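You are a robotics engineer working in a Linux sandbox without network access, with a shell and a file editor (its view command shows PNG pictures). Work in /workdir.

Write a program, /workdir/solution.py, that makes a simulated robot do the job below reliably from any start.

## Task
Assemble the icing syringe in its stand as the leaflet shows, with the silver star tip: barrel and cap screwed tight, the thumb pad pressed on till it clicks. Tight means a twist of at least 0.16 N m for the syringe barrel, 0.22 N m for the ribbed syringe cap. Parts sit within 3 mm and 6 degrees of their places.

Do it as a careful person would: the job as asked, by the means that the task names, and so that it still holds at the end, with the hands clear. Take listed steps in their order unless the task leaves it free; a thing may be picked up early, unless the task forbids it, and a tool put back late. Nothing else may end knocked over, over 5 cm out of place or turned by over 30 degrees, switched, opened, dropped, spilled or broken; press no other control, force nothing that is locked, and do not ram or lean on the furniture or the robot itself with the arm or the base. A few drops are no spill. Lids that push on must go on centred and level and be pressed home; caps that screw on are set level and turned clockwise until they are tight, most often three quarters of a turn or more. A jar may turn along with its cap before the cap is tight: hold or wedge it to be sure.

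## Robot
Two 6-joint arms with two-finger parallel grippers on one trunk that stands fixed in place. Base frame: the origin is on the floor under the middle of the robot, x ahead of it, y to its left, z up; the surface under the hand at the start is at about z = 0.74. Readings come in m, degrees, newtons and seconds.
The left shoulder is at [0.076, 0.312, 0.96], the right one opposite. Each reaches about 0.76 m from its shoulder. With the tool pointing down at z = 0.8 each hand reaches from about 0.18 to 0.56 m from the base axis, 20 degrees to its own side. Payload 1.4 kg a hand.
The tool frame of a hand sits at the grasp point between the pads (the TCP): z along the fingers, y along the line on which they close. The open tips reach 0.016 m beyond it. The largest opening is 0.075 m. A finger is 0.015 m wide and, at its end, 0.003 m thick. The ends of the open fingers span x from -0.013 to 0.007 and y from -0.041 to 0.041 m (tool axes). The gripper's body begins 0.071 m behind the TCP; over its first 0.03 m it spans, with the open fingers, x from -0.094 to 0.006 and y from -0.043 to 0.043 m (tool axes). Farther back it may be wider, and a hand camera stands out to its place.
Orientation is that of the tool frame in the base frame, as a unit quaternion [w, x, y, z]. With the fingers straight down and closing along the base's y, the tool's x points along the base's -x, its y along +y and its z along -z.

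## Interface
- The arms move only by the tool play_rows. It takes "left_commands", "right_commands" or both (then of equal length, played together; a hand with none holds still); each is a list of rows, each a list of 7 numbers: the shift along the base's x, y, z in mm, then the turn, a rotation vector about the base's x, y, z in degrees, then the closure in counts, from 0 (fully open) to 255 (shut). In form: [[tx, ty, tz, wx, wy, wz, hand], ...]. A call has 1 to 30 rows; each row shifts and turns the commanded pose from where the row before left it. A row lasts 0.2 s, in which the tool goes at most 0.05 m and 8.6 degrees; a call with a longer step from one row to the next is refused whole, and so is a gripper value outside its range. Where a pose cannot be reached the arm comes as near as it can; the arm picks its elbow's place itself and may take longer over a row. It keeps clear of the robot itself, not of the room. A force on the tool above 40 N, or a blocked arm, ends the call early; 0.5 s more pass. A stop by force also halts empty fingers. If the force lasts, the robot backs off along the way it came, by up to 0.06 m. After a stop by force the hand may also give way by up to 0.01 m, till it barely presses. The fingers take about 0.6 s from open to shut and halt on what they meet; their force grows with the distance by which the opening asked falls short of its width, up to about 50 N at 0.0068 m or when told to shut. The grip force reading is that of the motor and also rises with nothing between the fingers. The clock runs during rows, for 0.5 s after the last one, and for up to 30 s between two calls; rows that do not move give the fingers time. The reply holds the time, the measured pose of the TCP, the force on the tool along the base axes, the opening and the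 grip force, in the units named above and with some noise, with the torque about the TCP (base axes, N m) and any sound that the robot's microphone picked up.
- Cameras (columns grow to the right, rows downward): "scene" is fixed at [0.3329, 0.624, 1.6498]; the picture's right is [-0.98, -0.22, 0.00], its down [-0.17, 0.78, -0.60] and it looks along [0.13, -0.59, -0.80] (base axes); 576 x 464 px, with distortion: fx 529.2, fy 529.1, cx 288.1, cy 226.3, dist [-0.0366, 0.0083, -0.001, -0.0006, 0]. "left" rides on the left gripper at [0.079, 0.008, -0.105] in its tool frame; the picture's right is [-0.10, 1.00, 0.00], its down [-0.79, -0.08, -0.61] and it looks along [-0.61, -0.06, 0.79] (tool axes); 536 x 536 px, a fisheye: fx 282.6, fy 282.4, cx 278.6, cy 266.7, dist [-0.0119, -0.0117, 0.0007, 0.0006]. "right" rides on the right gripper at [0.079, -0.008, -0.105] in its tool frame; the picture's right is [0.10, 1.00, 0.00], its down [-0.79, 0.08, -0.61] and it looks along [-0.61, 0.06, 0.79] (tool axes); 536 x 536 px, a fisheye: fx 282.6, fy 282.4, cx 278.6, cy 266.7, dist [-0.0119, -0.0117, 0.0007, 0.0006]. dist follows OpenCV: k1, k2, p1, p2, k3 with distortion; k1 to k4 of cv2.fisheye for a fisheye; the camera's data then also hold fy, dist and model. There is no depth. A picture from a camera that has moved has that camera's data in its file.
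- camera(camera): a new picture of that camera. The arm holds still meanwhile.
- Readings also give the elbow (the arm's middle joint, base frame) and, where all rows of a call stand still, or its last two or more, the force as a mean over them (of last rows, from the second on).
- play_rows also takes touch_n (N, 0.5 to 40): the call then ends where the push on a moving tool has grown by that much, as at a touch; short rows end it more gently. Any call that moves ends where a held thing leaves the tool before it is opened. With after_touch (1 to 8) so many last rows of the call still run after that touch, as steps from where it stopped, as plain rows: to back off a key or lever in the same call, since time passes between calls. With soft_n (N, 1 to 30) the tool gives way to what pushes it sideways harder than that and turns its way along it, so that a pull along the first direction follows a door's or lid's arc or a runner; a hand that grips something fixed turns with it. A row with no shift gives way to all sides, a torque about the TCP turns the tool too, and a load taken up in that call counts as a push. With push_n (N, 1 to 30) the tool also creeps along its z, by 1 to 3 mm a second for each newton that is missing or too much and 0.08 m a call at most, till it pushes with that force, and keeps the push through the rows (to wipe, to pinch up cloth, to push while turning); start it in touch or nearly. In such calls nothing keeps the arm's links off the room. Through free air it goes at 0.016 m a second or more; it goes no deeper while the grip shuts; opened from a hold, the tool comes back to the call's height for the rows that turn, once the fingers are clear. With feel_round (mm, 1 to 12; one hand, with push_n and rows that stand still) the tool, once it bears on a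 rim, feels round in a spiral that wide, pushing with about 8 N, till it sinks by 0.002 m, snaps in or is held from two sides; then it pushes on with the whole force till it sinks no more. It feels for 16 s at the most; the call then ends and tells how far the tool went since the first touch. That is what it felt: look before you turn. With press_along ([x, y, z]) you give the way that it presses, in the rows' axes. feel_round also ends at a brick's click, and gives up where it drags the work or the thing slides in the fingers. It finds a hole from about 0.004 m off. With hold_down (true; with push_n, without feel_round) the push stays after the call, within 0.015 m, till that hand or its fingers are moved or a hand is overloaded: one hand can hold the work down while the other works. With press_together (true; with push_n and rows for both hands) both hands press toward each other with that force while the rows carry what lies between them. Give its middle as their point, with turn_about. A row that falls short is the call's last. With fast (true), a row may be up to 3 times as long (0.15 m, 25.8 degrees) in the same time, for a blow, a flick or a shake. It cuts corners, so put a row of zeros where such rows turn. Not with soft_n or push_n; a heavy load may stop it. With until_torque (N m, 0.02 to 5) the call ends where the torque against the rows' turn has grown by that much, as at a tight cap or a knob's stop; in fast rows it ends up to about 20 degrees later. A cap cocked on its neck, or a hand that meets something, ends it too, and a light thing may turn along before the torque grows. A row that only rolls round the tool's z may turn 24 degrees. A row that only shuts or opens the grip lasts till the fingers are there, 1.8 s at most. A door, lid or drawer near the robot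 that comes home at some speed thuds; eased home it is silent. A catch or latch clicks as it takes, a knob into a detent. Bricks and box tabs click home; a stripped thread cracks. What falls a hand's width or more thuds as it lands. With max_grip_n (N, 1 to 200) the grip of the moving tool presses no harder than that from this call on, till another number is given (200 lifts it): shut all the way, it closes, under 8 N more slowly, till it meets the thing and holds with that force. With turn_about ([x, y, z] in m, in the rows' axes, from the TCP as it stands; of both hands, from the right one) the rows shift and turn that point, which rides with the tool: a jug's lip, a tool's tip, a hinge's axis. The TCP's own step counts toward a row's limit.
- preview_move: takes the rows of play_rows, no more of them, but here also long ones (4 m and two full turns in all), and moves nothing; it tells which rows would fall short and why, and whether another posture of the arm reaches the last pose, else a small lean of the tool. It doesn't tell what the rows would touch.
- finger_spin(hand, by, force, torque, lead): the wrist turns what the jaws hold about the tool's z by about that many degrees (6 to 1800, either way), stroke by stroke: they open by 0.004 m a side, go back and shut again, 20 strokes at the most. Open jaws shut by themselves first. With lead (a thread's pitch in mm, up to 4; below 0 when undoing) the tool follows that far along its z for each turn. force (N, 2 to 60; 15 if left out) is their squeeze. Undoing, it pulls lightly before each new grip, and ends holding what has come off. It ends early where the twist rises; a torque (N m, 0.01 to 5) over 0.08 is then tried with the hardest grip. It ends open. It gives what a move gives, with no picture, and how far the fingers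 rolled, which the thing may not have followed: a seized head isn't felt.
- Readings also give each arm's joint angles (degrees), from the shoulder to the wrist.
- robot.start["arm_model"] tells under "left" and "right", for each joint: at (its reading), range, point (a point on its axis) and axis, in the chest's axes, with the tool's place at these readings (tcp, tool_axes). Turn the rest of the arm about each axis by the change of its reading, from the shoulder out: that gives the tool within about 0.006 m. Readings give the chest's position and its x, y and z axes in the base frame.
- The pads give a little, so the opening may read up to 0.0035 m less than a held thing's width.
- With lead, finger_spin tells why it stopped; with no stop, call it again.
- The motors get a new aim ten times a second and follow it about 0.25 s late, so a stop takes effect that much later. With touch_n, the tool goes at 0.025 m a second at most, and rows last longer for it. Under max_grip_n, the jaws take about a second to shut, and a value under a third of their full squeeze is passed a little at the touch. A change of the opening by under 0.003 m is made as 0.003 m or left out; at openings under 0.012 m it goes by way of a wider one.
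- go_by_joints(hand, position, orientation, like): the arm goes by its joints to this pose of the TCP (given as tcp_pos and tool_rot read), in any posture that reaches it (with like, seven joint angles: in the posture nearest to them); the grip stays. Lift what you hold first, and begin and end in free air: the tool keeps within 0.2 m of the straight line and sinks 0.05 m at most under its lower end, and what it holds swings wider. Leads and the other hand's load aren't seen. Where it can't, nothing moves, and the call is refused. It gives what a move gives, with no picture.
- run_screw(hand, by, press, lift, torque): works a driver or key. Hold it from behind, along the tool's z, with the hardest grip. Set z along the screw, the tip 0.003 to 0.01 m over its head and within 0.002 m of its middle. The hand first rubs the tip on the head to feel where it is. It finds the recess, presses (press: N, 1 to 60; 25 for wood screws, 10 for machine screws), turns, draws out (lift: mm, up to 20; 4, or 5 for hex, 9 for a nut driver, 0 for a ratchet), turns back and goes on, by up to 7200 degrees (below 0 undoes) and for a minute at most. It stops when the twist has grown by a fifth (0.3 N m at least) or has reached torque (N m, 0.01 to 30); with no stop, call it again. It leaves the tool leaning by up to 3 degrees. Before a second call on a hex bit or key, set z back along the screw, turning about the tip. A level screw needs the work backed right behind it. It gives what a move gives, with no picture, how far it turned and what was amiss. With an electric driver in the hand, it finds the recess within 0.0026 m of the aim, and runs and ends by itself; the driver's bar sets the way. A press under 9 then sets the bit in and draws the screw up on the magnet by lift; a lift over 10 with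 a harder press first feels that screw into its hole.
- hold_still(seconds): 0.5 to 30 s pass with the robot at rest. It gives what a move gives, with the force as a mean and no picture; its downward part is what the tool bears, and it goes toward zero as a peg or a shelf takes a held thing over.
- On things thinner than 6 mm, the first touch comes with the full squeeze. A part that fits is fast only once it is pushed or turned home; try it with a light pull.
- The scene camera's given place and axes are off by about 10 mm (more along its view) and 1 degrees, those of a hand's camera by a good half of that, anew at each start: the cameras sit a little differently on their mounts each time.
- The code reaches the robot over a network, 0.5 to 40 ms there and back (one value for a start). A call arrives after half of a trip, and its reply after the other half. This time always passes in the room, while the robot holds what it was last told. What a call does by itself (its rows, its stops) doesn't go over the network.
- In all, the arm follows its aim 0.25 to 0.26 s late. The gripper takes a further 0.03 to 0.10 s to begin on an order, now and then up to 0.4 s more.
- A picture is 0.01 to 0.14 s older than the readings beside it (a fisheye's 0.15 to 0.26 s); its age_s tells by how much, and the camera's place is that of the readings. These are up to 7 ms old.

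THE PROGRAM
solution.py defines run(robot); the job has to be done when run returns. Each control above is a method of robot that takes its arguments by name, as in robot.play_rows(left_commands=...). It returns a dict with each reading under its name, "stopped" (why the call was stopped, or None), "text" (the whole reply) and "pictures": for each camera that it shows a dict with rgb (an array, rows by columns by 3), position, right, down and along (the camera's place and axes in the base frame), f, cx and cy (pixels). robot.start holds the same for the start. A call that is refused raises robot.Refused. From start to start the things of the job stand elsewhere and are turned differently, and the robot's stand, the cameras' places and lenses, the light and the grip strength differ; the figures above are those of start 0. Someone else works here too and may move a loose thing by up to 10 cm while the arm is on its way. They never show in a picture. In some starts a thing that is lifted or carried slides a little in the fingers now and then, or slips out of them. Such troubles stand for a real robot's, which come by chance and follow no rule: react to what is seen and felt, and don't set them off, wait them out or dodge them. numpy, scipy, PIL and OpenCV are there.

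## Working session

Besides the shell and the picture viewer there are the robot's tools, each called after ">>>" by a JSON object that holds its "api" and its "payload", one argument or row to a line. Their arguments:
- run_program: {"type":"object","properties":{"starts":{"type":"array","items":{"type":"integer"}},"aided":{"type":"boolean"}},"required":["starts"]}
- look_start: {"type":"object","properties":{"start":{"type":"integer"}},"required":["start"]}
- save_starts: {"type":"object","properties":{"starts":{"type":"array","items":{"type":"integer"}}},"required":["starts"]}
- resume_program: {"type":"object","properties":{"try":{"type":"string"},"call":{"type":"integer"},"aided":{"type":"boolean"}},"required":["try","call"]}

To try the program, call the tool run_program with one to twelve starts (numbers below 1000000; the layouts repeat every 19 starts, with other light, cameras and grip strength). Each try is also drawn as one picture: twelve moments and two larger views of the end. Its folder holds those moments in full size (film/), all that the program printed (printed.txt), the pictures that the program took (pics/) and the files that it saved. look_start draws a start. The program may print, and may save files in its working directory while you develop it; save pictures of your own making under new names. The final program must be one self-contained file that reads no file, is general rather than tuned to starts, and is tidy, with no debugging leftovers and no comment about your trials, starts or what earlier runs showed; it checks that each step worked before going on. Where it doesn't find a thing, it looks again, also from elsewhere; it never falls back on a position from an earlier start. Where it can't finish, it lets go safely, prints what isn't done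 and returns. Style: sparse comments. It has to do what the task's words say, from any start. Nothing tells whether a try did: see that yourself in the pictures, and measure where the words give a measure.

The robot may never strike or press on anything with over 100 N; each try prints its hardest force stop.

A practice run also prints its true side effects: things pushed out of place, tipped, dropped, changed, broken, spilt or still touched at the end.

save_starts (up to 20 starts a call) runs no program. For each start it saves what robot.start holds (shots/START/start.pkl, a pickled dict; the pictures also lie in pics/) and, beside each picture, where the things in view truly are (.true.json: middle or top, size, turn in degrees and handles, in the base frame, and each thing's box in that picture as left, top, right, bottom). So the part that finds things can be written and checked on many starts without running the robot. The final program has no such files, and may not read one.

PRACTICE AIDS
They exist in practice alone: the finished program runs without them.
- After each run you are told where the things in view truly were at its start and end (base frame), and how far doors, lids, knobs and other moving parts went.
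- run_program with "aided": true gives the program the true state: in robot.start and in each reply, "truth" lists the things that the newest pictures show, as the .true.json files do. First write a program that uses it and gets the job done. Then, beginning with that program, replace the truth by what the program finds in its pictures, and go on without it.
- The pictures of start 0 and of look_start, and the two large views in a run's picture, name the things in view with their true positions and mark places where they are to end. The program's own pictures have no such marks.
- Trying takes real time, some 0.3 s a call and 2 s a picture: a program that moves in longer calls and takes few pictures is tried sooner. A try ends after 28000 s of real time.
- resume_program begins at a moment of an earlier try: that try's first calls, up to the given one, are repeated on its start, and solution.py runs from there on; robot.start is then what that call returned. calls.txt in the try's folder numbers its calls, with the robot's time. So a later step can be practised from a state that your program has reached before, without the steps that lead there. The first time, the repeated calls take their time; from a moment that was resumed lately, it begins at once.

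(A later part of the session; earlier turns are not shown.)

```bash
cd /workdir && cat src/lens.py src/shape.py src/view.py src/parts.py src/belief.py
```

```text
from geo import *


class Lens:
    def __init__(self, pic):
        self.f = np.array([pic['f'], pic['fy']])
        self.c = np.array([pic['cx'], pic['cy']])
        self.k = np.r_[np.asarray(pic['dist'])[3::-1], 1]

    def project(self, P):
        r = np.maximum(norm(P[..., :2], axis=-1), 1e-9)
        t = np.minimum(np.arctan2(r, P[..., 2]), 1.5)
        return self.c + self.f * P[..., :2] * (t * np.polyval(self.k, t * t) / r)[..., None]

    def rays(self, uv):
        m = (np.asarray(uv, float) - self.c) / self.f
        d = np.maximum(norm(m, axis=-1), 1e-9)
        t = d
        for _ in range(6):
            t = d / np.polyval(self.k, t * t)
        return np.concatenate([m * (np.sin(t) / d)[..., None], np.cos(t)[..., None]], -1)


def camera_pose(pic):
    R = np.array([pic['right'], pic['down'], pic['along']]).T
    return pose(Rotation.from_matrix(R).as_matrix(), pic['position'])
from geo import *


class Shape:
    """A solid of turned and extruded pieces (given in mm): its edges, and a voxel grid for what it hides."""

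    def __init__(self, turned=(), prisms=(), cuts=(), lines=(), step=1.5, voxel=0.5, clear=False):
        self.step, self.voxel, self.clear = step, voxel, clear
        self.creases, self.cones = [], []
        for profile, *at in turned:
            self._turn(np.array(profile, float), np.array([*(at[0] if at else (0, 0)), 0.0]))
        for outline, z0, z1 in prisms:
            self._extrude(np.array(outline, float), z0, z1, 1)
        for outline, z0, z1 in cuts:
            self._extrude(np.array(outline, float), z0, z1, -1)
        for r, z in lines:
            e = self._circle(r)
            self._add(r * e + z * Z, np.cross(Z, e), e, e, 2)
        P, tangent, n1, n2, kind, edge = map(np.concatenate, zip(*self.creases))
        self.cones = np.array(self.cones).reshape(-1, 8) / ([1000] * 5 + [1] * 3)
        self.box = np.array([P.min(0), P.max(0)]) / 1000
        self._fill(turned, prisms, cuts)
        P, e = P / 1000, 0.0015 * voxel
        real = np.where(kind == 1, self.holds(P + e * unit(n1 - n2)) & self.holds(P + e * unit(n2 - n1)),
                        self.holds(P - e * (n1 + n2)))
        self.P, self.tangent, self.n1, self.n2, self.kind, self.edge = (v[real] for v in (P, tangent, n1, n2, kind, edge))
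        self._hollow()

    def _circle(self, r):
        a = np.linspace(0, 2 * np.pi, max(12, int(2 * np.pi * r / self.step)), endpoint=False)
        return np.stack([np.cos(a), np.sin(a), 0 * a], -1)

    def _add(self, P, tangent, n1, n2, kind):
        one = np.ones(len(P), int)
        self.creases.append([P, tangent + 0 * P, n1 + 0 * P, n2 + 0 * P, kind * one, len(self.creases) * one])

    def _turn(self, profile, at):
        d = np.roll(profile, -1, 0) - profile
        normals = unit(d[:, ::-1] * [1, -1])
        for i, (r, z) in enumerate(profile):
            a, b = normals[i - 1], normals[i]
            if r > 0:
                e = self._circle(r)
                self._add(at + r * e + z * Z, np.cross(Z, e), a[0] * e + a[1] * Z, b[0] * e + b[1] * Z,
                          int(a[0] * b[1] < a[1] * b[0]))
            n = int(norm(d[i]) / self.step) if b[0] > 0.2 else 0
            for t in (np.arange(n) + 0.5) / max(n, 1):
                self.cones.append([*at, *(profile[i] + t * d[i]), *b, len(self.creases) - 1])

    def _extrude(self, outline, z0, z1, side):
        d = np.roll(outline, -1, 0) - outline
        normals = side * unit(np.c_[d[:, 1], -d[:, 0], 0 * d[:, 0]])
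        for i, corner in enumerate(outline):
            n = max(1, int(norm(d[i]) / self.step))
            P = np.c_[corner + np.outer((np.arange(n) + 0.5) / n, d[i]), np.zeros(n)]
            self._add(P + z1 * Z, unit([*d[i], 0]), normals[i], Z, 0)
            self._add(P + z0 * Z, unit([*d[i], 0]), normals[i], -side * Z, int(side < 0))
            n = int((z1 - z0) / self.step)
            P = np.r_[corner, 0] + np.outer(z0 + (np.arange(n) + 0.5) / max(n, 1) * (z1 - z0), Z)
            self._add(P, Z, normals[i - 1], normals[i], int(side * np.cross(normals[i - 1], normals[i])[2] < 0))

    def _fill(self, turned, prisms, cuts):
        self.low, high = self.box * 1000 + [[-2 * self.voxel], [2 * self.voxel]]
        x, y, z = (np.arange(a, b, self.voxel) + self.voxel / 2 for a, b in zip(self.low, high))
        grid = np.zeros((len(x), len(y), len(z)), bool)
        for profile, *at in turned:
            cx, cy = at[0] if at else (0, 0)
            r = np.round(np.hypot(x[:, None] - cx, y - cy) * 10).astype(int)
            section = np.zeros((r.max() + 1, 10 * int(z[-1] - z[0] + 2)), np.uint8)
            cv2.fillPoly(section, [np.int32(np.round((np.array(profile)[:, ::-1] - [z[0], 0]) * 10))], 1)
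            grid |= (section[:, np.round((z - z[0]) * 10).astype(int)] > 0)[r]
        for pieces, value in ((prisms, True), (cuts, False)):
            for outline, z0, z1 in pieces:
                plan = np.zeros(grid.shape[:2], np.uint8)
                corners = (np.array(outline)[:, ::-1] - [y[0], x[0]]) / self.voxel
                cv2.fillPoly(plan, [np.int32(np.round(corners * 16))], 1, shift=4)
                grid[(plan > 0)[..., None] & (z > z0) & (z < z1)] = value
        self.grid = grid

    def _hollow(self):
        grid, self.grid = self.grid, ndimage.binary_erosion(self.grid)
        skin = (np.argwhere(grid & ~self.grid) + 0.5) * self.voxel + self.low
        self.skin = np.random.default_rng(0).permutation(skin)[:3000] / 1000

    def holds(self, P):
        i = np.clip(((P * 1000 - self.low) / self.voxel).astype(np.int32), 0, np.array(self.grid.shape) - 1)
        return self.grid[i[..., 0], i[..., 1], i[..., 2]]

    def hides(self, P, eye):
        """Which of the points this solid hides from the eye."""
        d = unit(eye - P) + 1e-12
        a, b = (self.box[:, None] - P) / d
        near = np.maximum(np.minimum(a, b).max(1), 0.002 * self.voxel)
        far = np.minimum(np.maximum(a, b).min(1), norm(eye - P, axis=1))
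        hit = near < far
        t = near[hit, None] + (far - near)[hit, None] * np.linspace(0, 1, 40) ** 1.3
        hit[hit] = self.holds(P[hit, None] + t[..., None] * d[hit, None]).any(1)
        return hit

    def contours(self, eye):
        """The edge points that the eye sees: place, tangent, outward side, kind (0 outline, 1 crease, 2 line), number."""
        to = unit(eye - self.P)
        f1, f2 = np.sum(to * self.n1, 1), np.sum(to * self.n2, 1)
        outline = (self.kind == 0) & (f1 * f2 < 0)
        crease = (np.minimum(f1, f2) > 0) & (np.sum(self.n1 * self.n2, 1) < 0.9)
        keep = outline | crease | ((self.kind == 2) & (f1 > 0.25))
        at, (r, z, nr, nz, number) = self.cones[:, :3], self.cones[:, 3:].T
        e = eye - at
        cos = (r * nr - nz * (e[:, 2] - z)) / (nr * np.maximum(np.hypot(e[:, 0], e[:, 1]), 1e-6))
        found = [(self.P[keep], self.tangent[keep], (self.n1 + self.n2)[keep],
                  np.where(self.kind == 2, 2, ~outline)[keep], self.edge[keep])]
        for side in (-1, 1):
            a = np.arctan2(e[:, 1], e[:, 0]) + side * np.arccos(np.clip(cos, -1, 1))
            out = np.stack([np.cos(a), np.sin(a), 0 * a], -1)
            cone = (at + r[:, None] * out + np.outer(z, Z), np.outer(nr, Z) - nz[:, None] * out,
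                    nr[:, None] * out + np.outer(nz, Z), np.zeros(len(a), int), 1000 + number.astype(int))
            found.append([v[abs(cos) < 1] for v in cone])
        found = [np.concatenate(v) for v in zip(*found)]
        seen = ~self.hides(found[0], eye) & ~self.holds(found[0] + unit(found[2]) * 0.003 * self.voxel)
        return [v[seen] for v in found]
from shape import *
from lens import *

TONES = np.float32([[1 / 3, 1.22, 0.71], [1 / 3, 0, -1.42], [1 / 3, -1.22, 0.71]])


def sample(image, uv):
    uv = np.float32(uv).reshape(-1, *uv.shape[-2:])
    return cv2.remap(image, uv[..., 0], uv[..., 1], cv2.INTER_LINEAR, borderMode=cv2.BORDER_REPLICATE)


class View:
    def __init__(self, pic):
        self.lens = Lens(pic)
        self.rgb = pic['rgb']
        self.image = cv2.GaussianBlur(np.float32(pic['rgb']), (0, 0), 0.6)
        self.cast = np.zeros(3, np.float32)
        self.cues = {}
        v, u = np.indices(self.image.shape[:2])
        self.free = np.float32(np.hypot(u - self.lens.c[0], v - self.lens.c[1]) < 290)
        self.free[:2] = self.free[-2:] = self.free[:, :2] = self.free[:, -2:] = 0

    def project(self, P):
        return self.lens.project(apply(inv(self.pose), P))

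    def cue(self, colour):
        """How well each pixel fits a named colour, from 0 to 1. Odd is whatever is neither board nor table."""
        if not self.cues:
            r, g, b = np.moveaxis(np.log(self.image + 12) - self.cast, 2, 0)
            u, w = r - g, b - g
            self.cues = dict(blue=ramp(w - u, -0.02, 0.12) * ramp(u, 0.1, 0) * ramp(g, 3.7, 4.0),
                             wood=ramp(u - w, 0.2, 0.3) * ramp(u, -0.02, 0.05) * ramp(u, 0.33, 0.23),
                             pink=ramp(u, 0.22, 0.38) * ramp(w, -0.25, -0.1),
                             green=ramp(u, 0.03, -0.05) * ramp(w, -0.18, -0.33),
                             white=ramp(u - w, 0.33, 0.22) * ramp(u - w, -0.14, -0.04) * ramp(abs(u), 0.2, 0.12)
                             * ramp(g, 4.2, 4.55), odd=1)
            tone = cv2.GaussianBlur(np.dstack([u, w, g]), (0, 0), 0.8)
            for ground, usual in (('blue', [-0.11, 0.1, 4.5]), ('wood', [0.13, -0.26, 5.0])):
                bare = tone[::3, ::3][(self.cues[ground] * self.free)[::3, ::3] > 0.9]
                d = tone - np.float32(np.median(bare, 0) if len(bare) > 100 else usual)
                self.cues['odd'] *= np.maximum.reduce([ramp(np.hypot(d[..., 0], d[..., 1]), 0.04, 0.1),
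                                                       ramp(d[..., 2], 0.25, 0.4), ramp(d[..., 2], -0.6, -0.9)])
        return self.cues.get(colour)

    def grain(self):
        """Edge strength and direction (as a doubled angle), blurred to allow for a coarse search."""
        if 'grain' not in self.cues:
            log = np.log(self.image + 25)
            gx, gy = (cv2.Sobel(log, -1, *d, scale=0.125) for d in ((1, 0), (0, 1)))
            size = np.sqrt(np.mean(gx * gx + gy * gy, 2))
            field = np.dstack([np.mean(gx * gx - gy * gy, 2), np.mean(2 * gx * gy, 2)])
            self.cues['grain'] = cv2.GaussianBlur(field / (size * (size + 0.04) + 1e-6)[..., None], (0, 0), 1.5)
        return self.cues['grain']

    def frame(self, C, contours):
        """Contour points as pixels, with their outward direction and their pixel shift per metre of motion."""
        P, tangent, out = contours[:3]
        probes = P + np.concatenate([np.stack([0 * P, tangent, out]), 0 * P + np.eye(3)[:, None]]) * 1e-4
        uv = self.lens.project(apply(inv(C), probes))
        across = unit(uv[1] - uv[0])[:, ::-1] * [1, -1]
        across *= np.where(np.sum(across * (uv[2] - uv[0]), 1) < 0, -1, 1)[:, None]
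        return uv[0], across, np.sum((uv[3:] - uv[0]) * across, -1).T / 1e-4

    def edges(self, C, contours, reach, cue=None):
        """Look across each contour point for its edge. C is the camera's pose in the points' frame.
        Gives the points, the pixel shift per metre of their motion, the shift found and how sure it is."""
        uv, across, gain = self.frame(C, contours)
        along, kind = across[:, ::-1] * [1, -1], contours[3]
        h = 0.5 if reach < 7 else 1.0
        s = np.arange(-np.ceil(reach) - 2, np.ceil(reach) + 2.01, h)
        line = uv[:, None] + s[:, None] * across[:, None]
        left, middle, right = (sample(self.image, line + k * along[:, None]) @ TONES for k in (-1.2, 0, 1.2))
        profile = (left + middle + right) / 3
        level = ndimage.uniform_filter1d(profile[..., 0], int(8 / h) + 1, axis=1) + 25
        strength = np.sqrt(np.gradient(profile, h, axis=1) ** 2 @ np.ones(3, np.float32)) / level
        askew = np.sqrt((right - left) ** 2 @ np.ones(3, np.float32)) / 2.4 / level
        if np.any(kind == 2):
            ridge = ndimage.gaussian_filter1d(profile[..., 0], 0.9 / h, axis=1, order=2) / h ** 2 / level
            strength = np.where(kind[:, None] == 2, 2.5 * np.maximum(ridge, 0), strength)
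        merit = strength / (strength + 0.06) / (1 + (2 * askew / (strength + 0.01)) ** 4)
        if cue is not None:
            c, k = sample(cue, line), int(2 / h)
            inside, outside = np.roll(c, k, 1), np.roll(c, -k, 1)
            merit *= np.where(kind[:, None] == 0, (0.15 + 0.85 * inside) * (1 - 0.7 * outside), 0.6)
        peak = (strength > np.roll(strength, 1, 1)) & (strength >= np.roll(strength, -1, 1)) & (abs(s) <= reach)
        merit *= peak * (sample(self.free, line) > 0.99)
        i = np.argmax(merit * np.exp(-(s / reach) ** 2), 1).clip(1, len(s) - 2)
        n = np.arange(len(uv))
        a, b, c = (strength[n, i + k] for k in (-1, 0, 1))
        shift = s[i] + h * np.clip(0.5 * (a - c) / np.minimum(a - 2 * b + c, -1e-9), -1, 1)
        return contours[0], gain, shift, merit[n, i]


def normal_equations(rows, shift, weight, reach):
    """Robust least squares of edge shifts: the information matrix and vector."""
    weight = weight / (1 + (shift / (0.4 * reach)) ** 2) / (0.5 * reach) ** 2
    return rows.T @ (rows * weight[:, None]), rows.T @ (weight * shift)
from shape import *

TABLE, BOARD = 0.74, 0.75


def polygon(r, n, start=0.0):
    return [(r * np.cos(a), r * np.sin(a)) for a in start + np.arange(n) * 2 * np.pi / n]


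def hexagon(flats):
    return polygon(flats / np.sqrt(3), 6, np.pi / 6)


def rectangle(x0, x1, y0, y1):
    return [(x0, y0), (x1, y0), (x1, y1), (x0, y1)]


def wings(r, w, reach):
    a = np.arcsin(w / r)
    half = [(reach - w + w * np.cos(t), w * np.sin(t)) for t in np.linspace(-np.pi / 2, np.pi / 2, 13)]
    half += [(r * np.cos(t), r * np.sin(t)) for t in np.linspace(a, np.pi - a, 25)]
    return half + [(-x, -y) for x, y in half]


def shapes():
    posts = [([(0, 11), (3.7, 11), (3.7, 54), (0, 54)], p) for p in polygon(26.2, 6)]
    return {
        'table': Shape(prisms=[(rectangle(-322, 490, -681, 681), -40, -10)], step=15, voxel=5),
        'board': Shape(prisms=[(rectangle(-69.2, 69.2, -399.2, 399.2), -10, 0)], step=6, voxel=2),
        'block': Shape(prisms=[(rectangle(-20.1, 20.1, 162.2, 255.4), 0, 36)], step=2.5, voxel=1),
        'plain tip': Shape([([(0, 36), (9, 36), (9, 48), (12, 48), (12, 57), (8.5, 57), (8.5, 40), (0, 40)], (0, 237))]),
        'leaflet': Shape(prisms=[([(0, 0), (193, 0), (193, 3), (7, 3), (136, 262), (132, 265)], -210, 210)], step=8, voxel=2),
        'stand': Shape([([(0, 0), (60, 0), (60, 14.5), (0, 14.5)],),
                        ([(13.8, 52), (32.1, 52), (32.1, 64), (18, 64), (18, 56), (13.8, 56)],)] + posts,
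                       cuts=[(hexagon(40.5), 56, 64.01)], step=2),
        'nose': Shape([([(9.3, 0), (13, 0), (13, 18), (16.7, 18), (16.7, 29.9), (9.3, 29.9)],)],
                      [(hexagon(40), 0, 19.7)], [(polygon(9.6, 24), -1, 19.9)]),
        'tip': Shape([([(0, 0), (5.4, 0), (9.2, 35), (9.2, 44.1), (12, 44.1), (12, 53), (8.5, 53), (7, 20), (0, 20)],)]),
        'barrel': Shape([([(0, 0), (22, 0), (22, 92.3), (19.4, 92.3), (19.4, 112), (0, 112)],)],
                        lines=[(22, 25.4 + 14.06 * i) for i in range(5)], clear=True),
        'roll': Shape([([(0, 0), (13.4, 0), (16, 4), (16, 58), (13.4, 62), (0, 62)],)]),
        'plunger': Shape([([(0, 0), (14.5, 0), (16.5, 3), (16.5, 8.9), (6, 8.9), (6, 76), (3.9, 76), (3.9, 82),
                            (2.8, 84), (0, 84)],)]),
        'grip': Shape(prisms=[(wings(25.5, 9.2, 53), 0, 9)], cuts=[(polygon(19.6, 60), 0, 9)]),
        'cap': Shape([([(20, 0), (24.5, 0), (24.5, 17), (6.2, 17), (6.2, 15), (20, 15)],)]),
        'pad': Shape([([(4.4, 0), (8.8, 0), (8.8, 6), (16, 10.2), (16, 19.9), (0, 19.9), (0, 10), (4.4, 10)],)], step=1.2)}


COLOURS = {'table': 'wood', 'board': 'blue', 'block': 'odd', 'leaflet': 'odd', 'stand': 'odd', 'nose': 'pink',
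           'barrel': 'odd', 'roll': 'green', 'plunger': 'white', 'grip': 'pink', 'cap': 'white', 'pad': 'pink'}
from parts import *
from hand import *


class Belief:
    """One Gaussian over the errors of the arms and the poses of the things."""

    def __init__(self):
        self.x, self.P = np.zeros(0), np.zeros((0, 0))

    def claim(self, sigma):
        self.x, self.P = np.r_[self.x, 0 * sigma], block_diag(self.P, np.diag(sigma ** 2))
        return slice(len(self.x) - len(sigma), len(self.x))

    def fade(self, slot, keep, sigma):
        self.x[slot] *= keep
        self.P[slot] *= np.reshape(keep, (-1, 1))
        self.P[:, slot] *= keep
        self.P[slot, slot] += np.diag(sigma ** 2)


class Thing:
    def __init__(self, name, shape, belief):
        self.name, self.shape, self.belief = name, shape, belief
        self.colour = COLOURS.get(name)
        self.middle = shape.box.mean(0)
        self.size = norm(shape.skin - self.middle, axis=1).max()
        self.height = shape.box[1, 2]
        self.slot = belief.claim(np.zeros(6))
        self.base = self.parent = None
        self.merit = 0.0

    @property
    def known(self):
        return self.base is not None

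    def put(self, T, sigma, parent=None):
        """Set the pose, given in the room's frame. The thing then rides on its parent, a thing or an arm."""
        self.parent = parent
        self.base = (T if parent is None else inv(parent.pose) @ T) @ pose(p=self.middle)
        self.belief.fade(self.slot, 0, sigma)

    def loosen(self, sigma):
        self.belief.fade(self.slot, 1, sigma)

    @property
    def pose(self):
        T = nudged(self.base, self.belief.x[self.slot]) @ pose(p=-self.middle)
        return T if self.parent is None else self.parent.pose @ T

    @property
    def centre(self):
        return apply(self.pose, self.middle)

    def jacobian(self):
        J = np.zeros((6, len(self.belief.x))) if self.parent is None else self.parent.jacobian()
        J[:, self.slot] = twists(np.eye(3) if self.parent is None else self.parent.pose[:3, :3], self.centre)
        return J


class Sighting:
    """The edges of one solid in one picture."""

    def __init__(self, view, thing, screens=()):
        self.view, self.thing, self.screens = view, thing, screens
        self.eye, self.reach, self.score, self.count = None, 40.0, 0.0, 0.0

    def outline(self, T, C):
        """The contour points in view, found anew when the viewpoint has changed."""
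        C = inv(T) @ C
        if self.eye is None or angle(C[:3, 3] - self.thing.middle, self.eye - self.thing.middle) > 0.7:
            self.eye, shape = C[:3, 3], self.thing.shape
            points = shape.contours(self.eye)
            if self.thing.name == 'roll' and hasattr(self.thing.parent, 'gap'):
                across = (inv(T) @ self.thing.parent.pose)[:3, 1]
                points[0] = points[0] - np.outer(points[0] @ across, across) * max(0.98 - self.thing.parent.gap / 0.032, 0)
            uv = self.view.lens.project(apply(inv(C), points[0]))
            keep = np.zeros(len(uv), bool) if not len(uv) else sample(self.view.free, uv)[0] > 0.5
            if self.thing.name == 'table':
                keep &= points[3] == 0
            for hides in self.screens:
                if keep.any():
                    keep[keep] = ~hides(apply(T, points[0][keep]), apply(T, self.eye))
            self.points = [v[keep] for v in points]
            self.weight = np.minimum(1, 0.11 * shape.step / norm(self.points[0] - self.eye, axis=1))
            self.count = self.weight.sum()
        return self.points

    def measure(self, T, C, reach, play=1):
        """What the edges say about the solid's motion, as information on a twist of the room's frame."""
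        points = self.outline(T, C)
        if self.count < 4:
            self.score = 0.0
            return np.zeros((6, 6)), np.zeros(6)
        P, gain, shift, merit = self.view.edges(inv(T) @ C, points, reach, self.view.cue(self.thing.colour))
        P, gain = apply(T, P), gain @ T[:3, :3].T
        self.rows = np.c_[gain, np.cross(P, gain)]
        plain = points[3] != 1
        weight = self.weight * merit * np.where(plain, 1, 0.6 if reach < 4 else 0.1)
        H, g = normal_equations(self.rows, shift, weight, reach)
        centre = apply(T, self.thing.middle)
        A = twists(np.eye(3), centre) * spread(0.7 * norm(centre - C[:3, 3]), 0.1)
        K = np.linalg.inv(np.eye(6) + H @ A @ A.T)
        left = shift - self.rows @ np.linalg.solve(H + np.linalg.inv(play ** 2 * A @ A.T), g)
        self.score = np.average(np.minimum(merit / 0.3, 1) * np.exp(-left ** 2), weights=self.weight * (plain + 0.3))
        return K @ H, K @ g


def screen(thing):
    """A test for which points the thing hides from an eye."""
    back, shape = inv(thing.pose), thing.shape
    return lambda P, eye: shape.hides(apply(back, P), apply(back, eye))


def overlap(a, b, eye):
    near = [max(norm(t.centre - eye), t.size) for t in (a, b)]
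    return angle(a.centre - eye, b.centre - eye) < deg(np.arcsin(a.size / near[0]) + np.arcsin(b.size / near[1]))


def absorb(belief, arm, sightings):
    """Update the belief from one picture. Things that do not show where they are expected are left out."""
    x0, P0 = belief.x.copy(), belief.P
    P, used = P0, list(sightings)
    for turn in range(14):
        C, moves = arm.pose @ arm.mount, arm.jacobian()
        H, g, before = np.zeros_like(P0), np.zeros_like(x0), belief.x
        for s in used:
            T, J = s.thing.pose, s.thing.jacobian() - moves
            if turn == 0:
                s.measure(T, C, 2)
            if s.count >= 4:
                doubt = np.sqrt(np.mean(np.sum(s.rows @ (J @ P @ J.T) * s.rows, 1)))
                s.reach = np.clip(2.5 * doubt, max(2, 0.6 * s.reach if turn else 3), s.reach)
                h, b = s.measure(T, C, s.reach)
                trust = 1 if s.thing.colour or s.reach < 6 else 0.3
                H, g = H + trust * J.T @ h @ J, g + trust * J.T @ b
        P = np.linalg.solve(np.eye(len(x0)) + P0 @ H, P0)
        step = x0 + P @ (g + H @ (before - x0)) - before
        belief.x = before + step
        if all(s.reach == 2 for s in used if s.count >= 4):
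            good = [s for s in used if s.score > 0.3]
            if len(good) == len(used) and step @ H @ step < 3:
                break
            used = good
    belief.P = (P + P.T) / 2
```

```bash
cd /workdir && cat src/scene.py src/find.py src/route.py
```

```text
from arm import *
from find import *

WOOD = np.float32([5.13, 5.0, 4.74])


class Scene:
    def __init__(self, robot):
        self.belief = Belief()
        self.arms = [Arm(robot, side, self.belief) for side in ('left', 'right')]
        self.things = {name: Thing(name, shape, self.belief) for name, shape in shapes().items()}
        views = [self.calibrate(arm, View(robot.start['pictures'][arm.side])) for arm in self.arms]
        self.find_board(views)
        for arm, view in zip(self.arms, views):
            self.see(arm, view)

    def __getitem__(self, name):
        return self.things[name]

    def other(self, arm):
        return self.arms[arm is self.arms[0]]

    def calibrate(self, arm, view):
        """Find the camera's place on the hand, and its colour cast from the bare table."""
        arm.mount = fit_mount([view], arm.side)
        self.prepare(arm, view)
        uv = view.project(grid(np.arange(0.27, 0.38, 0.005), np.arange(-0.45, 0.45, 0.01), [TABLE]))
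        seen = sample(view.free, uv)[0] > 0.99
        arm.cast = view.cast = np.median(np.log(sample(view.image, uv)[0][seen] + 12), 0) - WOOD
        return view

    def prepare(self, arm, view):
        view.cast, view.pose = arm.cast, arm.pose @ arm.mount
        view.free *= 1 - hand_mask(view, arm.mount, arm.gap)
        return view

    def find_board(self, views):
        P = grid(np.arange(-0.125, 0.13, 0.025), np.arange(-0.4875, 0.5, 0.025), [0])
        sign = np.where((abs(P[:, 0]) < 0.07) & (abs(P[:, 1]) < 0.4), 1, -1)
        places = grid(np.arange(0.38, 0.68, 0.01), np.arange(-0.25, 0.25, 0.01), [BOARD])
        score = sum(sample((v.cue('blue') - v.cue('wood')) * v.free, v.project(places[:, None] + P)) @ sign for v in views)
        T = pose(p=places[np.argmax(score)])
        self['board'].put(T, spread(np.array([30, 30, 0]), np.array([0, 0, 0.3])))
        for name in ('table', 'block', 'plain tip'):
            self[name].put(T, spread(0, 0), self['board'])

    def see(self, arm, view):
        """Correct the belief with one picture."""
        other, eye = self.other(arm), view.pose[:3, 3]
        back = inv(other.pose)
        hand = lambda P, eye: hand_hides(apply(back, P), apply(back, eye), other.gap)
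        things = [t for t in self.things.values() if t.known]
        things = [t for t in things if angle(t.centre - eye, view.pose[:3, 2]) < 62 + deg(t.size / norm(t.centre - eye))]
        solid = [t for t in things if not t.shape.clear and t.name != 'table']
        screens = [[screen(s) for s in solid if s is not t and overlap(s, t, eye)] + [hand] for t in things]
        belief, x, P, best = self.belief, self.belief.x, self.belief.P, (-1,)
        for doubt in (0, 1.5, 4):
            belief.x, belief.P = x.copy(), P.copy()
            belief.fade(arm.offsets, 1, doubt * (arm.DRIFT + rad(0.1)))
            sightings = [Sighting(view, *pair) for pair in zip(things, screens)]
            absorb(belief, arm, sightings)
            weights = np.array([min(s.count, 80) * (s.thing is not arm.held) for s in sightings])
            fit = (weights @ [min(s.score, 0.6) for s in sightings] + 10) / (weights.sum() + 20)
            note('      fit', doubt, fit)
            best = max(best, (fit - 0.03 * (doubt > 0), sightings, belief.x, belief.P), key=lambda b: b[0])
            if fit > 0.42:
                break
        _, sightings, belief.x, belief.P = best
        view.pose, view.sightings = arm.pose @ arm.mount, {s.thing.name: s for s in sightings}
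        view.on_board = inv(self['board'].pose) @ view.pose
        view.load = arm.held and view.project(apply(arm.held.pose, arm.held.shape.P))
        seen(self, arm, view)
        return view

    def freedom(self, thing):
        """How a part may have shifted unnoticed: between the jaws, or on what it stands on."""
        if thing.parent in self.arms:
            return spread(np.array([5, 0.5, 5]), np.array([2, 12, 2]))
        upright = abs(thing.pose[2, 2]) > 0.999
        return spread(np.array([7, 7, 0.5]), np.array([1, 1, 10])) if upright else spread(np.array([7, 7, 3]), 8)

    def reconsider(self, arm, view, thing, guesses, sigma):
        """Try other poses of a thing against a picture, and keep the one that fits clearly best."""
        belief, usual = self.belief, view.sightings[thing.name]
        first = thing.base, belief.x, belief.P
        best = usual.score + 0.08, usual, *first
        for T in guesses:
            belief.x, belief.P = first[1].copy(), first[2].copy()
            thing.put(T, sigma, thing.parent)
            trial = Sighting(view, thing, usual.screens)
            absorb(belief, arm, [trial])
            note('      guess', thing.name, usual.score, trial.score, trial.count, offset(T, thing.pose))
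            if trial.score > best[0] and trial.count > 0.6 * usual.count:
                best = trial.score, trial, thing.base, belief.x, belief.P
        view.sightings[thing.name], thing.base, belief.x, belief.P = best[1:]

    def locate(self, views):
        """Find the leaflet and the loose parts: where they were if they still show there, else anywhere on the table."""
        for view in views:
            view.pose = self['board'].pose @ view.on_board
            if view.load is not None:
                cv2.fillConvexPoly(view.free, cv2.convexHull(np.int32(view.load)), 0)
        search, doubtful = Search(views, [self[name] for name in ('table', 'board', 'block', 'plain tip')]), []

        def accept(thing, merit, T):
            note('found', thing.name, merit, None if T is None else T[:3, 3], tru(self, thing.name, room=T))
            thing.merit = merit
            if T is not None:
                self.lay(thing, T, spread(3, 4) if thing.name in RESTS else spread(4, 1))
                for part in self.things.values():
                    if thing in (part, part.parent):
                        search.claim(part)

        for thing in map(self.things.get, ('leaflet', *RESTS)):
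            if thing.parent in (None, self['board']):
                found = search.again(thing) if thing.known else (0, None)
                accept(thing, *found) if found[0] > 0.6 and found[0] > 0.8 * thing.merit else doubtful.append((thing, found))
        for thing, found in doubtful:
            fresh = search.part(thing) if thing.name in RESTS else search.leaflet(thing, self['board'])
            accept(thing, *max(found, fresh, key=lambda f: f[0]))

    def lay(self, thing, T, sigma):
        """Note a part as lying loose. One that stands about level on the table or the board is taken to do so exactly."""
        up = np.sign(T[2, 2]) * T[:3, 2]
        level = nudged(T @ pose(p=thing.middle), np.r_[0, 0, 0, rotvec(align(up, Z))]) @ pose(p=-thing.middle)
        lowest = apply(level, thing.shape.P)[:, 2].min()
        sunk = lowest - (BOARD if lowest > TABLE + 0.005 else TABLE)
        if angle(up, Z) < (6 if thing.size > 0.05 else 9) and abs(sunk) < 0.004:
            T, sigma = shifted(level, -sunk * Z), np.minimum(sigma, [1, 1, 0.0004, 0.02, 0.02, 1])
        thing.put(T, sigma, self['board'])

    def attach(self, thing, arm, G):
        """Note a part as held: the jaws have centred it and turned it square to them."""
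        T = inv(arm.pose) @ thing.pose
        held = apply(inv(G), [0, 0, 0]) - inv(G)[:3, 2] * inv(G)[:3, 2].dot(inv(G)[:3, 3])
        point, axis = apply(T @ G, held), unit(T[:3, 2] * [1, 0, 1])
        R = align(inv(G)[:3, 2], axis) @ inv(G)[:3, :3]
        thing.put(arm.pose @ pose(R, point * [1, 0, 1] - R @ apply(G, held)), spread(np.array([1.5, 0.3, 1.5]), np.array([1.5, 3, 1.5])), arm)
        arm.held = thing
from belief import *

ROUND, HALF = range(0, 360, 15), range(0, 180, 15)
RESTS = {'stand': [(0, [0, 20, 40])],
         'grip': [(0, HALF)],
         'nose': [(0, [0, 20, 40]), (180, [0, 20, 40]), (90, ROUND[::2])],
         'pad': [(0, [0]), (180, [0]), (53, ROUND[::2])],
         'roll': [(0, [0]), (90, HALF)],
         'cap': [(0, [0]), (180, [0]), (90, ROUND[::2])],
         'barrel': [(90, ROUND), (0, [0]), (180, [0])],
         'plunger': [(0, [0]), (99, ROUND), (66, ROUND)],
         'tip': [(0, [0]), (82, ROUND), (180, [0])]}


def rivals(thing, T):
    """The given pose and those that look much like it."""
    turns = [spin(X, np.pi)] * (thing.name in ('barrel', 'pad', 'nose', 'cap'))
    turns += [spin(Z, rad(a)) for a in (20, 40)] * (thing.name in ('nose', 'stand'))
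    slips = (0, -0.014, 0.014) if thing.name == 'barrel' else (0,)
    return [T @ pose(R, thing.middle - R @ thing.middle + slip * Z) for R in [np.eye(3)] + turns for slip in slips]


class Search:
    """Looks for things in a set of pictures whose viewpoints are known."""

    def __init__(self, views, known):
        self.views, self.known = views, []
        x, y, _ = known[0].pose[:3, 3]
        self.axes = x + np.arange(-0.31, 0.27, 0.006), y + np.arange(-0.6, 0.6, 0.006), np.arange(0.746, 0.805, 0.011)
        self.unclaimed = [v.free.copy() for v in views]
        self.pixels = [v.project(grid(*self.axes).reshape(len(self.axes[0]), -1, 3)) for v in views]
        self.filled = np.exp(-0.8 * sum(sample(v.free * (1 - v.cue('odd')), uv) for v, uv in zip(views, self.pixels)))
        for thing in known:
            self.claim(thing)

    def claim(self, thing):
        """Leave out of the search whatever a known thing accounts for."""
        self.known += [thing] * (thing.name != 'table')
        for view, mask in zip(self.views, self.unclaimed):
            uv = np.int32(view.project(apply(thing.pose, thing.shape.P)))
            if thing.name == 'table':
                d = view.lens.rays(np.dstack(np.indices(mask.shape)[::-1])[::4, ::4] + 1.5) @ view.pose[:3, :3].T
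                P = view.pose[:3, 3] + d * (TABLE - view.pose[2, 3]) / np.minimum(d[..., 2:], -1e-3)
                on = np.all(abs(P - thing.centre)[..., :2] < np.ptp(thing.shape.box, axis=0)[:2] / 2 - 0.02, -1)
                mask *= cv2.resize(np.float32(on), mask.shape[::-1])
            elif thing.name == 'board':
                for point in uv.tolist():
                    cv2.circle(mask, point, 5, 0, -1)
            else:
                cv2.fillConvexPoly(mask, cv2.convexHull(uv), 0)
                cv2.polylines(mask, [cv2.convexHull(uv)], True, 0, 11 if thing.name == 'leaflet' else 5)

    def places(self, thing, count):
        """The likeliest spots of the table for a part."""
        votes, voters = 0, 1.5
        for view, mask, uv in zip(self.views, self.unclaimed, self.pixels):
            votes, voters = votes + sample(view.cue(thing.colour or 'odd') * mask, uv), voters + sample(mask, uv)
        votes = (votes * self.filled / voters).reshape([len(a) for a in self.axes])
        votes = ndimage.gaussian_filter(np.sum(votes ** 2, 2), 0.35 * thing.size / 0.006)
        peaks = np.argwhere((votes == ndimage.maximum_filter(votes, 5)) & (votes > 0.08 * votes.max() + 1e-4))
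        peaks = peaks[np.argsort(-votes[tuple(peaks.T)])[:count]]
        return [np.array([self.axes[0][i], self.axes[1][j], 0.765]) for i, j in peaks]

    def nearest(self, thing, place, count=5):
        around = place + grid(*[[-0.4 * thing.size, 0.4 * thing.size]] * 2, [0])
        merit = [sample(v.free + mask, v.project(around)).mean() / norm(place - v.pose[:3, 3])
                 for v, mask in zip(self.views, self.unclaimed)]
        return [i for i in np.argsort(merit)[::-1][:count] if merit[i] > 0.5]

    def slide(self, thing, T, shifts, chosen):
        """The shift of pose T at which the thing's outline fits best, and how well."""
        total, weight = np.zeros(len(shifts)), np.full(len(shifts), 0.5)
        for i in chosen:
            view, C = self.views[i], inv(T) @ self.views[i].pose
            points = thing.shape.contours(C[:3, 3])
            points = [v[points[3] != 1 if thing.colour else slice(None)] for v in points]
            points = [v[::len(v) // 50 + 1] for v in points]
            across = np.float32(view.frame(C, points)[1])
            uv = view.project(apply(T, points[0]) + shifts[:, None])
            turn = np.stack([across[:, 0] ** 2 - across[:, 1] ** 2, 2 * across.prod(1)], 1)
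            cue = view.cue(thing.colour or 'odd')
            fit = np.sum(sample(view.grain(), uv) * turn, 2)
            step = sum(sample(cue, uv - k * across) - sample(cue, uv + k * across) for k in (1.5, 4)) / 2
            seen = 0.7 * sample(self.unclaimed[i], uv) + 0.3 * sample(view.free, uv)
            total += seen * fit @ np.full(len(turn), 2 / len(turn)) + seen * step @ (points[3] == 0) / (sum(points[3] == 0) + 1)
            weight += seen.mean(1)
        best = np.argmax(total / weight)
        return total[best] / weight[best], shifted(T, shifts[best])

    def refine(self, thing, T, chosen, sigma, reaches=(9, 7, 5, 4, 3, 3, 3)):
        """Fit the edges in all chosen pictures. Gives the share of edges that were found, and the pose."""
        screens = [screen(t) for t in self.known if not t.shape.clear and
                   (t.name == 'board' or norm(t.centre - apply(T, thing.middle)) < t.size + thing.size + 0.08)]
        sightings = [Sighting(self.views[i], thing, screens) for i in chosen]
        start, x = T @ pose(p=thing.middle), np.zeros(6)
        for reach in reaches:
            A = twists(np.eye(3), apply(T, thing.middle))
            H, g = map(sum, zip(*(s.measure(T, s.view.pose, reach, 8) for s in sightings)))
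            x += np.linalg.solve(A.T @ H @ A + np.diag(sigma ** -2), A.T @ g - x / sigma ** 2)
            T = nudged(start, x) @ pose(p=-thing.middle)
        counts = np.sqrt([s.count for s in sightings])
        fit = self.slide(thing, T, np.zeros((1, 3)), chosen)[0]
        return counts @ [s.score for s in sightings] / (counts.sum() + 3) + 0.4 * fit, T

    def leaflet(self, thing, board):
        shifts = grid(np.arange(-0.1, 0.1, 0.01), np.arange(-0.4, 0.4, 0.015), [0])
        centre = board.centre + [0.17, -0.1, -0.005]
        chosen = range(len(self.views))
        found = [self.slide(thing, pose(spin(Z, rad(a)) @ spin(X, np.pi / 2), centre), shifts, chosen) for a in range(-24, 25, 4)]
        T = max(found, key=lambda f: f[0])[1]
        return self.refine(thing, T, chosen, spread(np.array([20, 20, 1]), np.array([0.3, 0.3, 5])), (14, 10, 7, 5, 3, 3))

    def again(self, thing):
        """How well a thing fits near where it was."""
        chosen = self.nearest(thing, thing.centre)
        return self.refine(thing, thing.pose, chosen, spread(5, 8 if thing.name in RESTS else 1)) if chosen else (0, None)

    def part(self, thing):
        """The pose of a part and the share of its edges that were found."""
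        shifts = grid(*[np.linspace(-0.45, 0.45, 11) * thing.size] * 2, [0, BOARD - TABLE])
        places = [(place, self.nearest(thing, place)) for place in self.places(thing, 3)]
        best = 0, None, None
        for tilt, turns in RESTS[thing.name]:
            found = []
            for R in spin(Z, rad(turns)) @ spin(Y, rad(tilt)):
                skin = thing.shape.skin @ R.T
                for place, chosen in places:
                    T = pose(R, [*(place - skin.mean(0))[:2], TABLE - skin[:, 2].min()])
                    found.append((*self.slide(thing, T, shifts, chosen[:4]), chosen))
            found.sort(key=lambda f: -f[0])
            tried = [(*self.refine(thing, T, chosen, spread(8, 15)), chosen) for fit, T, chosen in found[:3]
                     if chosen and fit > 0.75 * found[0][0]]
            note(thing.name, tilt, np.round([p[0][:2] for p in places], 2).tolist(), np.round([f[0] for f in found[:4]], 2), np.round([f[0] for f in tried], 2))
            best = max(tried + [best], key=lambda f: f[0])
            if best[0] > 0.85:
                break
        if best[1] is None:
            return 0, None
        tried = [self.refine(thing, T, best[2], spread(5, 10), (7, 5, 4, 3, 3)) for T in rivals(thing, best[1])]
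        note('   rivals', np.round([f[0] for f in tried], 2))
        return max(tried + [best[:2]], key=lambda f: f[0])
from arm import *
from scipy.spatial import cKDTree


class Stuck(Exception):
    """A step cannot be done, or did not work."""


def hand_skin(gap):
    t = np.linspace(0, 1, 6)[:, None, None]
    corners = hand_corners(gap)
    pieces = corners[:11], corners[11:22], corners[22:58:3], corners[58::4]
    return np.concatenate([corners] + [(P * t + np.roll(P, k, 0) * (1 - t))[1:-1].reshape(-1, 3) for P in pieces for k in (2, 4)])


def link_points(arm, q):
    joints = arm.links(q)[0]
    t = np.linspace(0, 1, 7)[:, None]
    return np.concatenate([joints[..., None, 2, :] * (1 - t) + joints[..., None, 3, :] * t, joints[..., None, 4, :]], -2)


class Room:
    """What one arm has to keep clear of."""

    def __init__(self, scene, arm, skip=(), partner=True):
        self.arm, self.board = arm, scene['board']
        skip = [*skip, *filter(None, [arm.held, not partner and scene.other(arm).held])]
        things = [t for t in scene.things.values() if t.known and t.name not in ('table', 'board')
                  and t not in skip and not (t.parent in skip and t.parent.parent is arm)]
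        clouds = [apply(t.pose, np.r_[t.shape.skin[:int(t.size * 8000)], t.shape.P[::4]]) for t in things]
        clouds.append(grid([0.12, 0.16], np.arange(-0.45, 0.46, 0.025), np.arange(0.74, 0.92, 0.025)))
        self.cloud, self.links = np.concatenate(clouds), np.full((1, 3), 9.0)
        self.tree = cKDTree(self.cloud)
        if partner:
            other = scene.other(arm)
            self.add(apply(other.pose, hand_skin(other.gap)), link_points(other, other.q))

    def add(self, hand, links):
        self.cloud, self.links = np.r_[self.cloud, hand], np.r_[self.links, links]
        self.tree = cKDTree(self.cloud)

    def height(self, P):
        """How far the lowest of each set of points is from the board and the table."""
        beside = (abs(P - self.board.pose[:3, 3])[..., :2] - self.board.shape.box[1, :2]).max(-1)
        return np.minimum(P[..., 2] - TABLE, np.maximum(P[..., 2] - BOARD, beside - 0.002)).min(-1)

    def around(self, T, gap):
        """How far the hand at each pose is from other things."""
        middle = apply(T, np.array([[-0.02, 0, -0.07]]))[:, 0]
        cloud = self.cloud[cKDTree(middle).query(self.cloud, distance_upper_bound=0.19)[0] < 1]
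        room = hand_distance(apply(inv(T), self.links), gap).min(1) - 0.05
        if len(cloud):
            room = np.minimum(room, hand_distance(apply(np.float32(inv(T)), np.float32(cloud)), gap).min(1))
        return np.minimum(room, 0.05)

    def clearance(self, q):
        """The least distance of the arm and its load from everything else."""
        arm, T, links = self.arm, self.arm.links(q)[2], link_points(self.arm, q)
        rooms = [self.around(T, arm.gap), self.height(apply(T, hand_corners(arm.gap))), self.height(links) - 0.045,
                 self.tree.query(links, distance_upper_bound=0.1)[0].min(1) - 0.045,
                 norm(links[:, :, None] - self.links, axis=-1).min((1, 2)) - 0.11]
        if arm.held:
            P = apply(T @ inv(arm.pose) @ arm.held.pose, arm.held.shape.skin[:120])
            rooms += [self.height(P) - 0.002, self.tree.query(P, distance_upper_bound=0.05)[0].min(1) - 0.004]
        return np.min(rooms, 0)

    def route(self, goal):
        """Joint angles along a clear way to the goal."""
        arm, best = self.arm, (-1, None)
        ends = np.array([arm.q, goal])
        places, rooms = arm.links(ends)[2][:, :3, 3], 0.7 * self.clearance(ends) - 0.001
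        for stops in self.detours(goal):
            stops = np.clip([*stops, goal], *(arm.chain.range + [[0.03], [-0.03]]))
            path = np.concatenate([arm.sweep(b, a) for a, b in zip([arm.q, *stops], stops)])
            fine = np.concatenate([path, (path[1:] + path[:-1]) / 2])
            away = norm(arm.links(fine)[2][:, None, :3, 3] - places, axis=2)
            spare = np.min(self.clearance(fine) - np.minimum(0.025, (rooms + 0.25 * away).min(1)))
            best = max(best, (spare, path), key=lambda b: b[0])
            if spare > 0:
                break
        if best[0] < -0.008:
            raise Stuck('no clear way for the %s arm' % arm.side)
        return best[1]

    def detours(self, goal):
        arm = self.arm

        def above(q, rise):
            T = arm.links(q)[2]
            up, slack = arm.solve(shifted(T, rise * (Z + 0.3 * unit((arm.chain.base - T[:3, 3]) * [1, 1, 0]))))
            return up if slack > 0 else q + rise * np.array([0, -2.5, 0.5, 0, 0, 0])

        yield []
        for rise in (0.04, 0.08, 0.14, 0.2):
            first, last = above(arm.q, rise), above(goal, rise)
            yield from ([above((arm.q + goal) / 2, rise)], [first], [last], [first, last])
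        chance = np.random.default_rng(0)
        for _ in range(80):
            rises, t = chance.uniform(0, 0.15, 3), chance.uniform(0, 1, 6)
            between = arm.q * t + goal * (1 - t) + chance.normal(0, [0.2, 0.2, 0.2, 0.3, 0.2, 0])
            yield [above(q, rise) for q, rise in zip((arm.q, between, goal), rises)]
```

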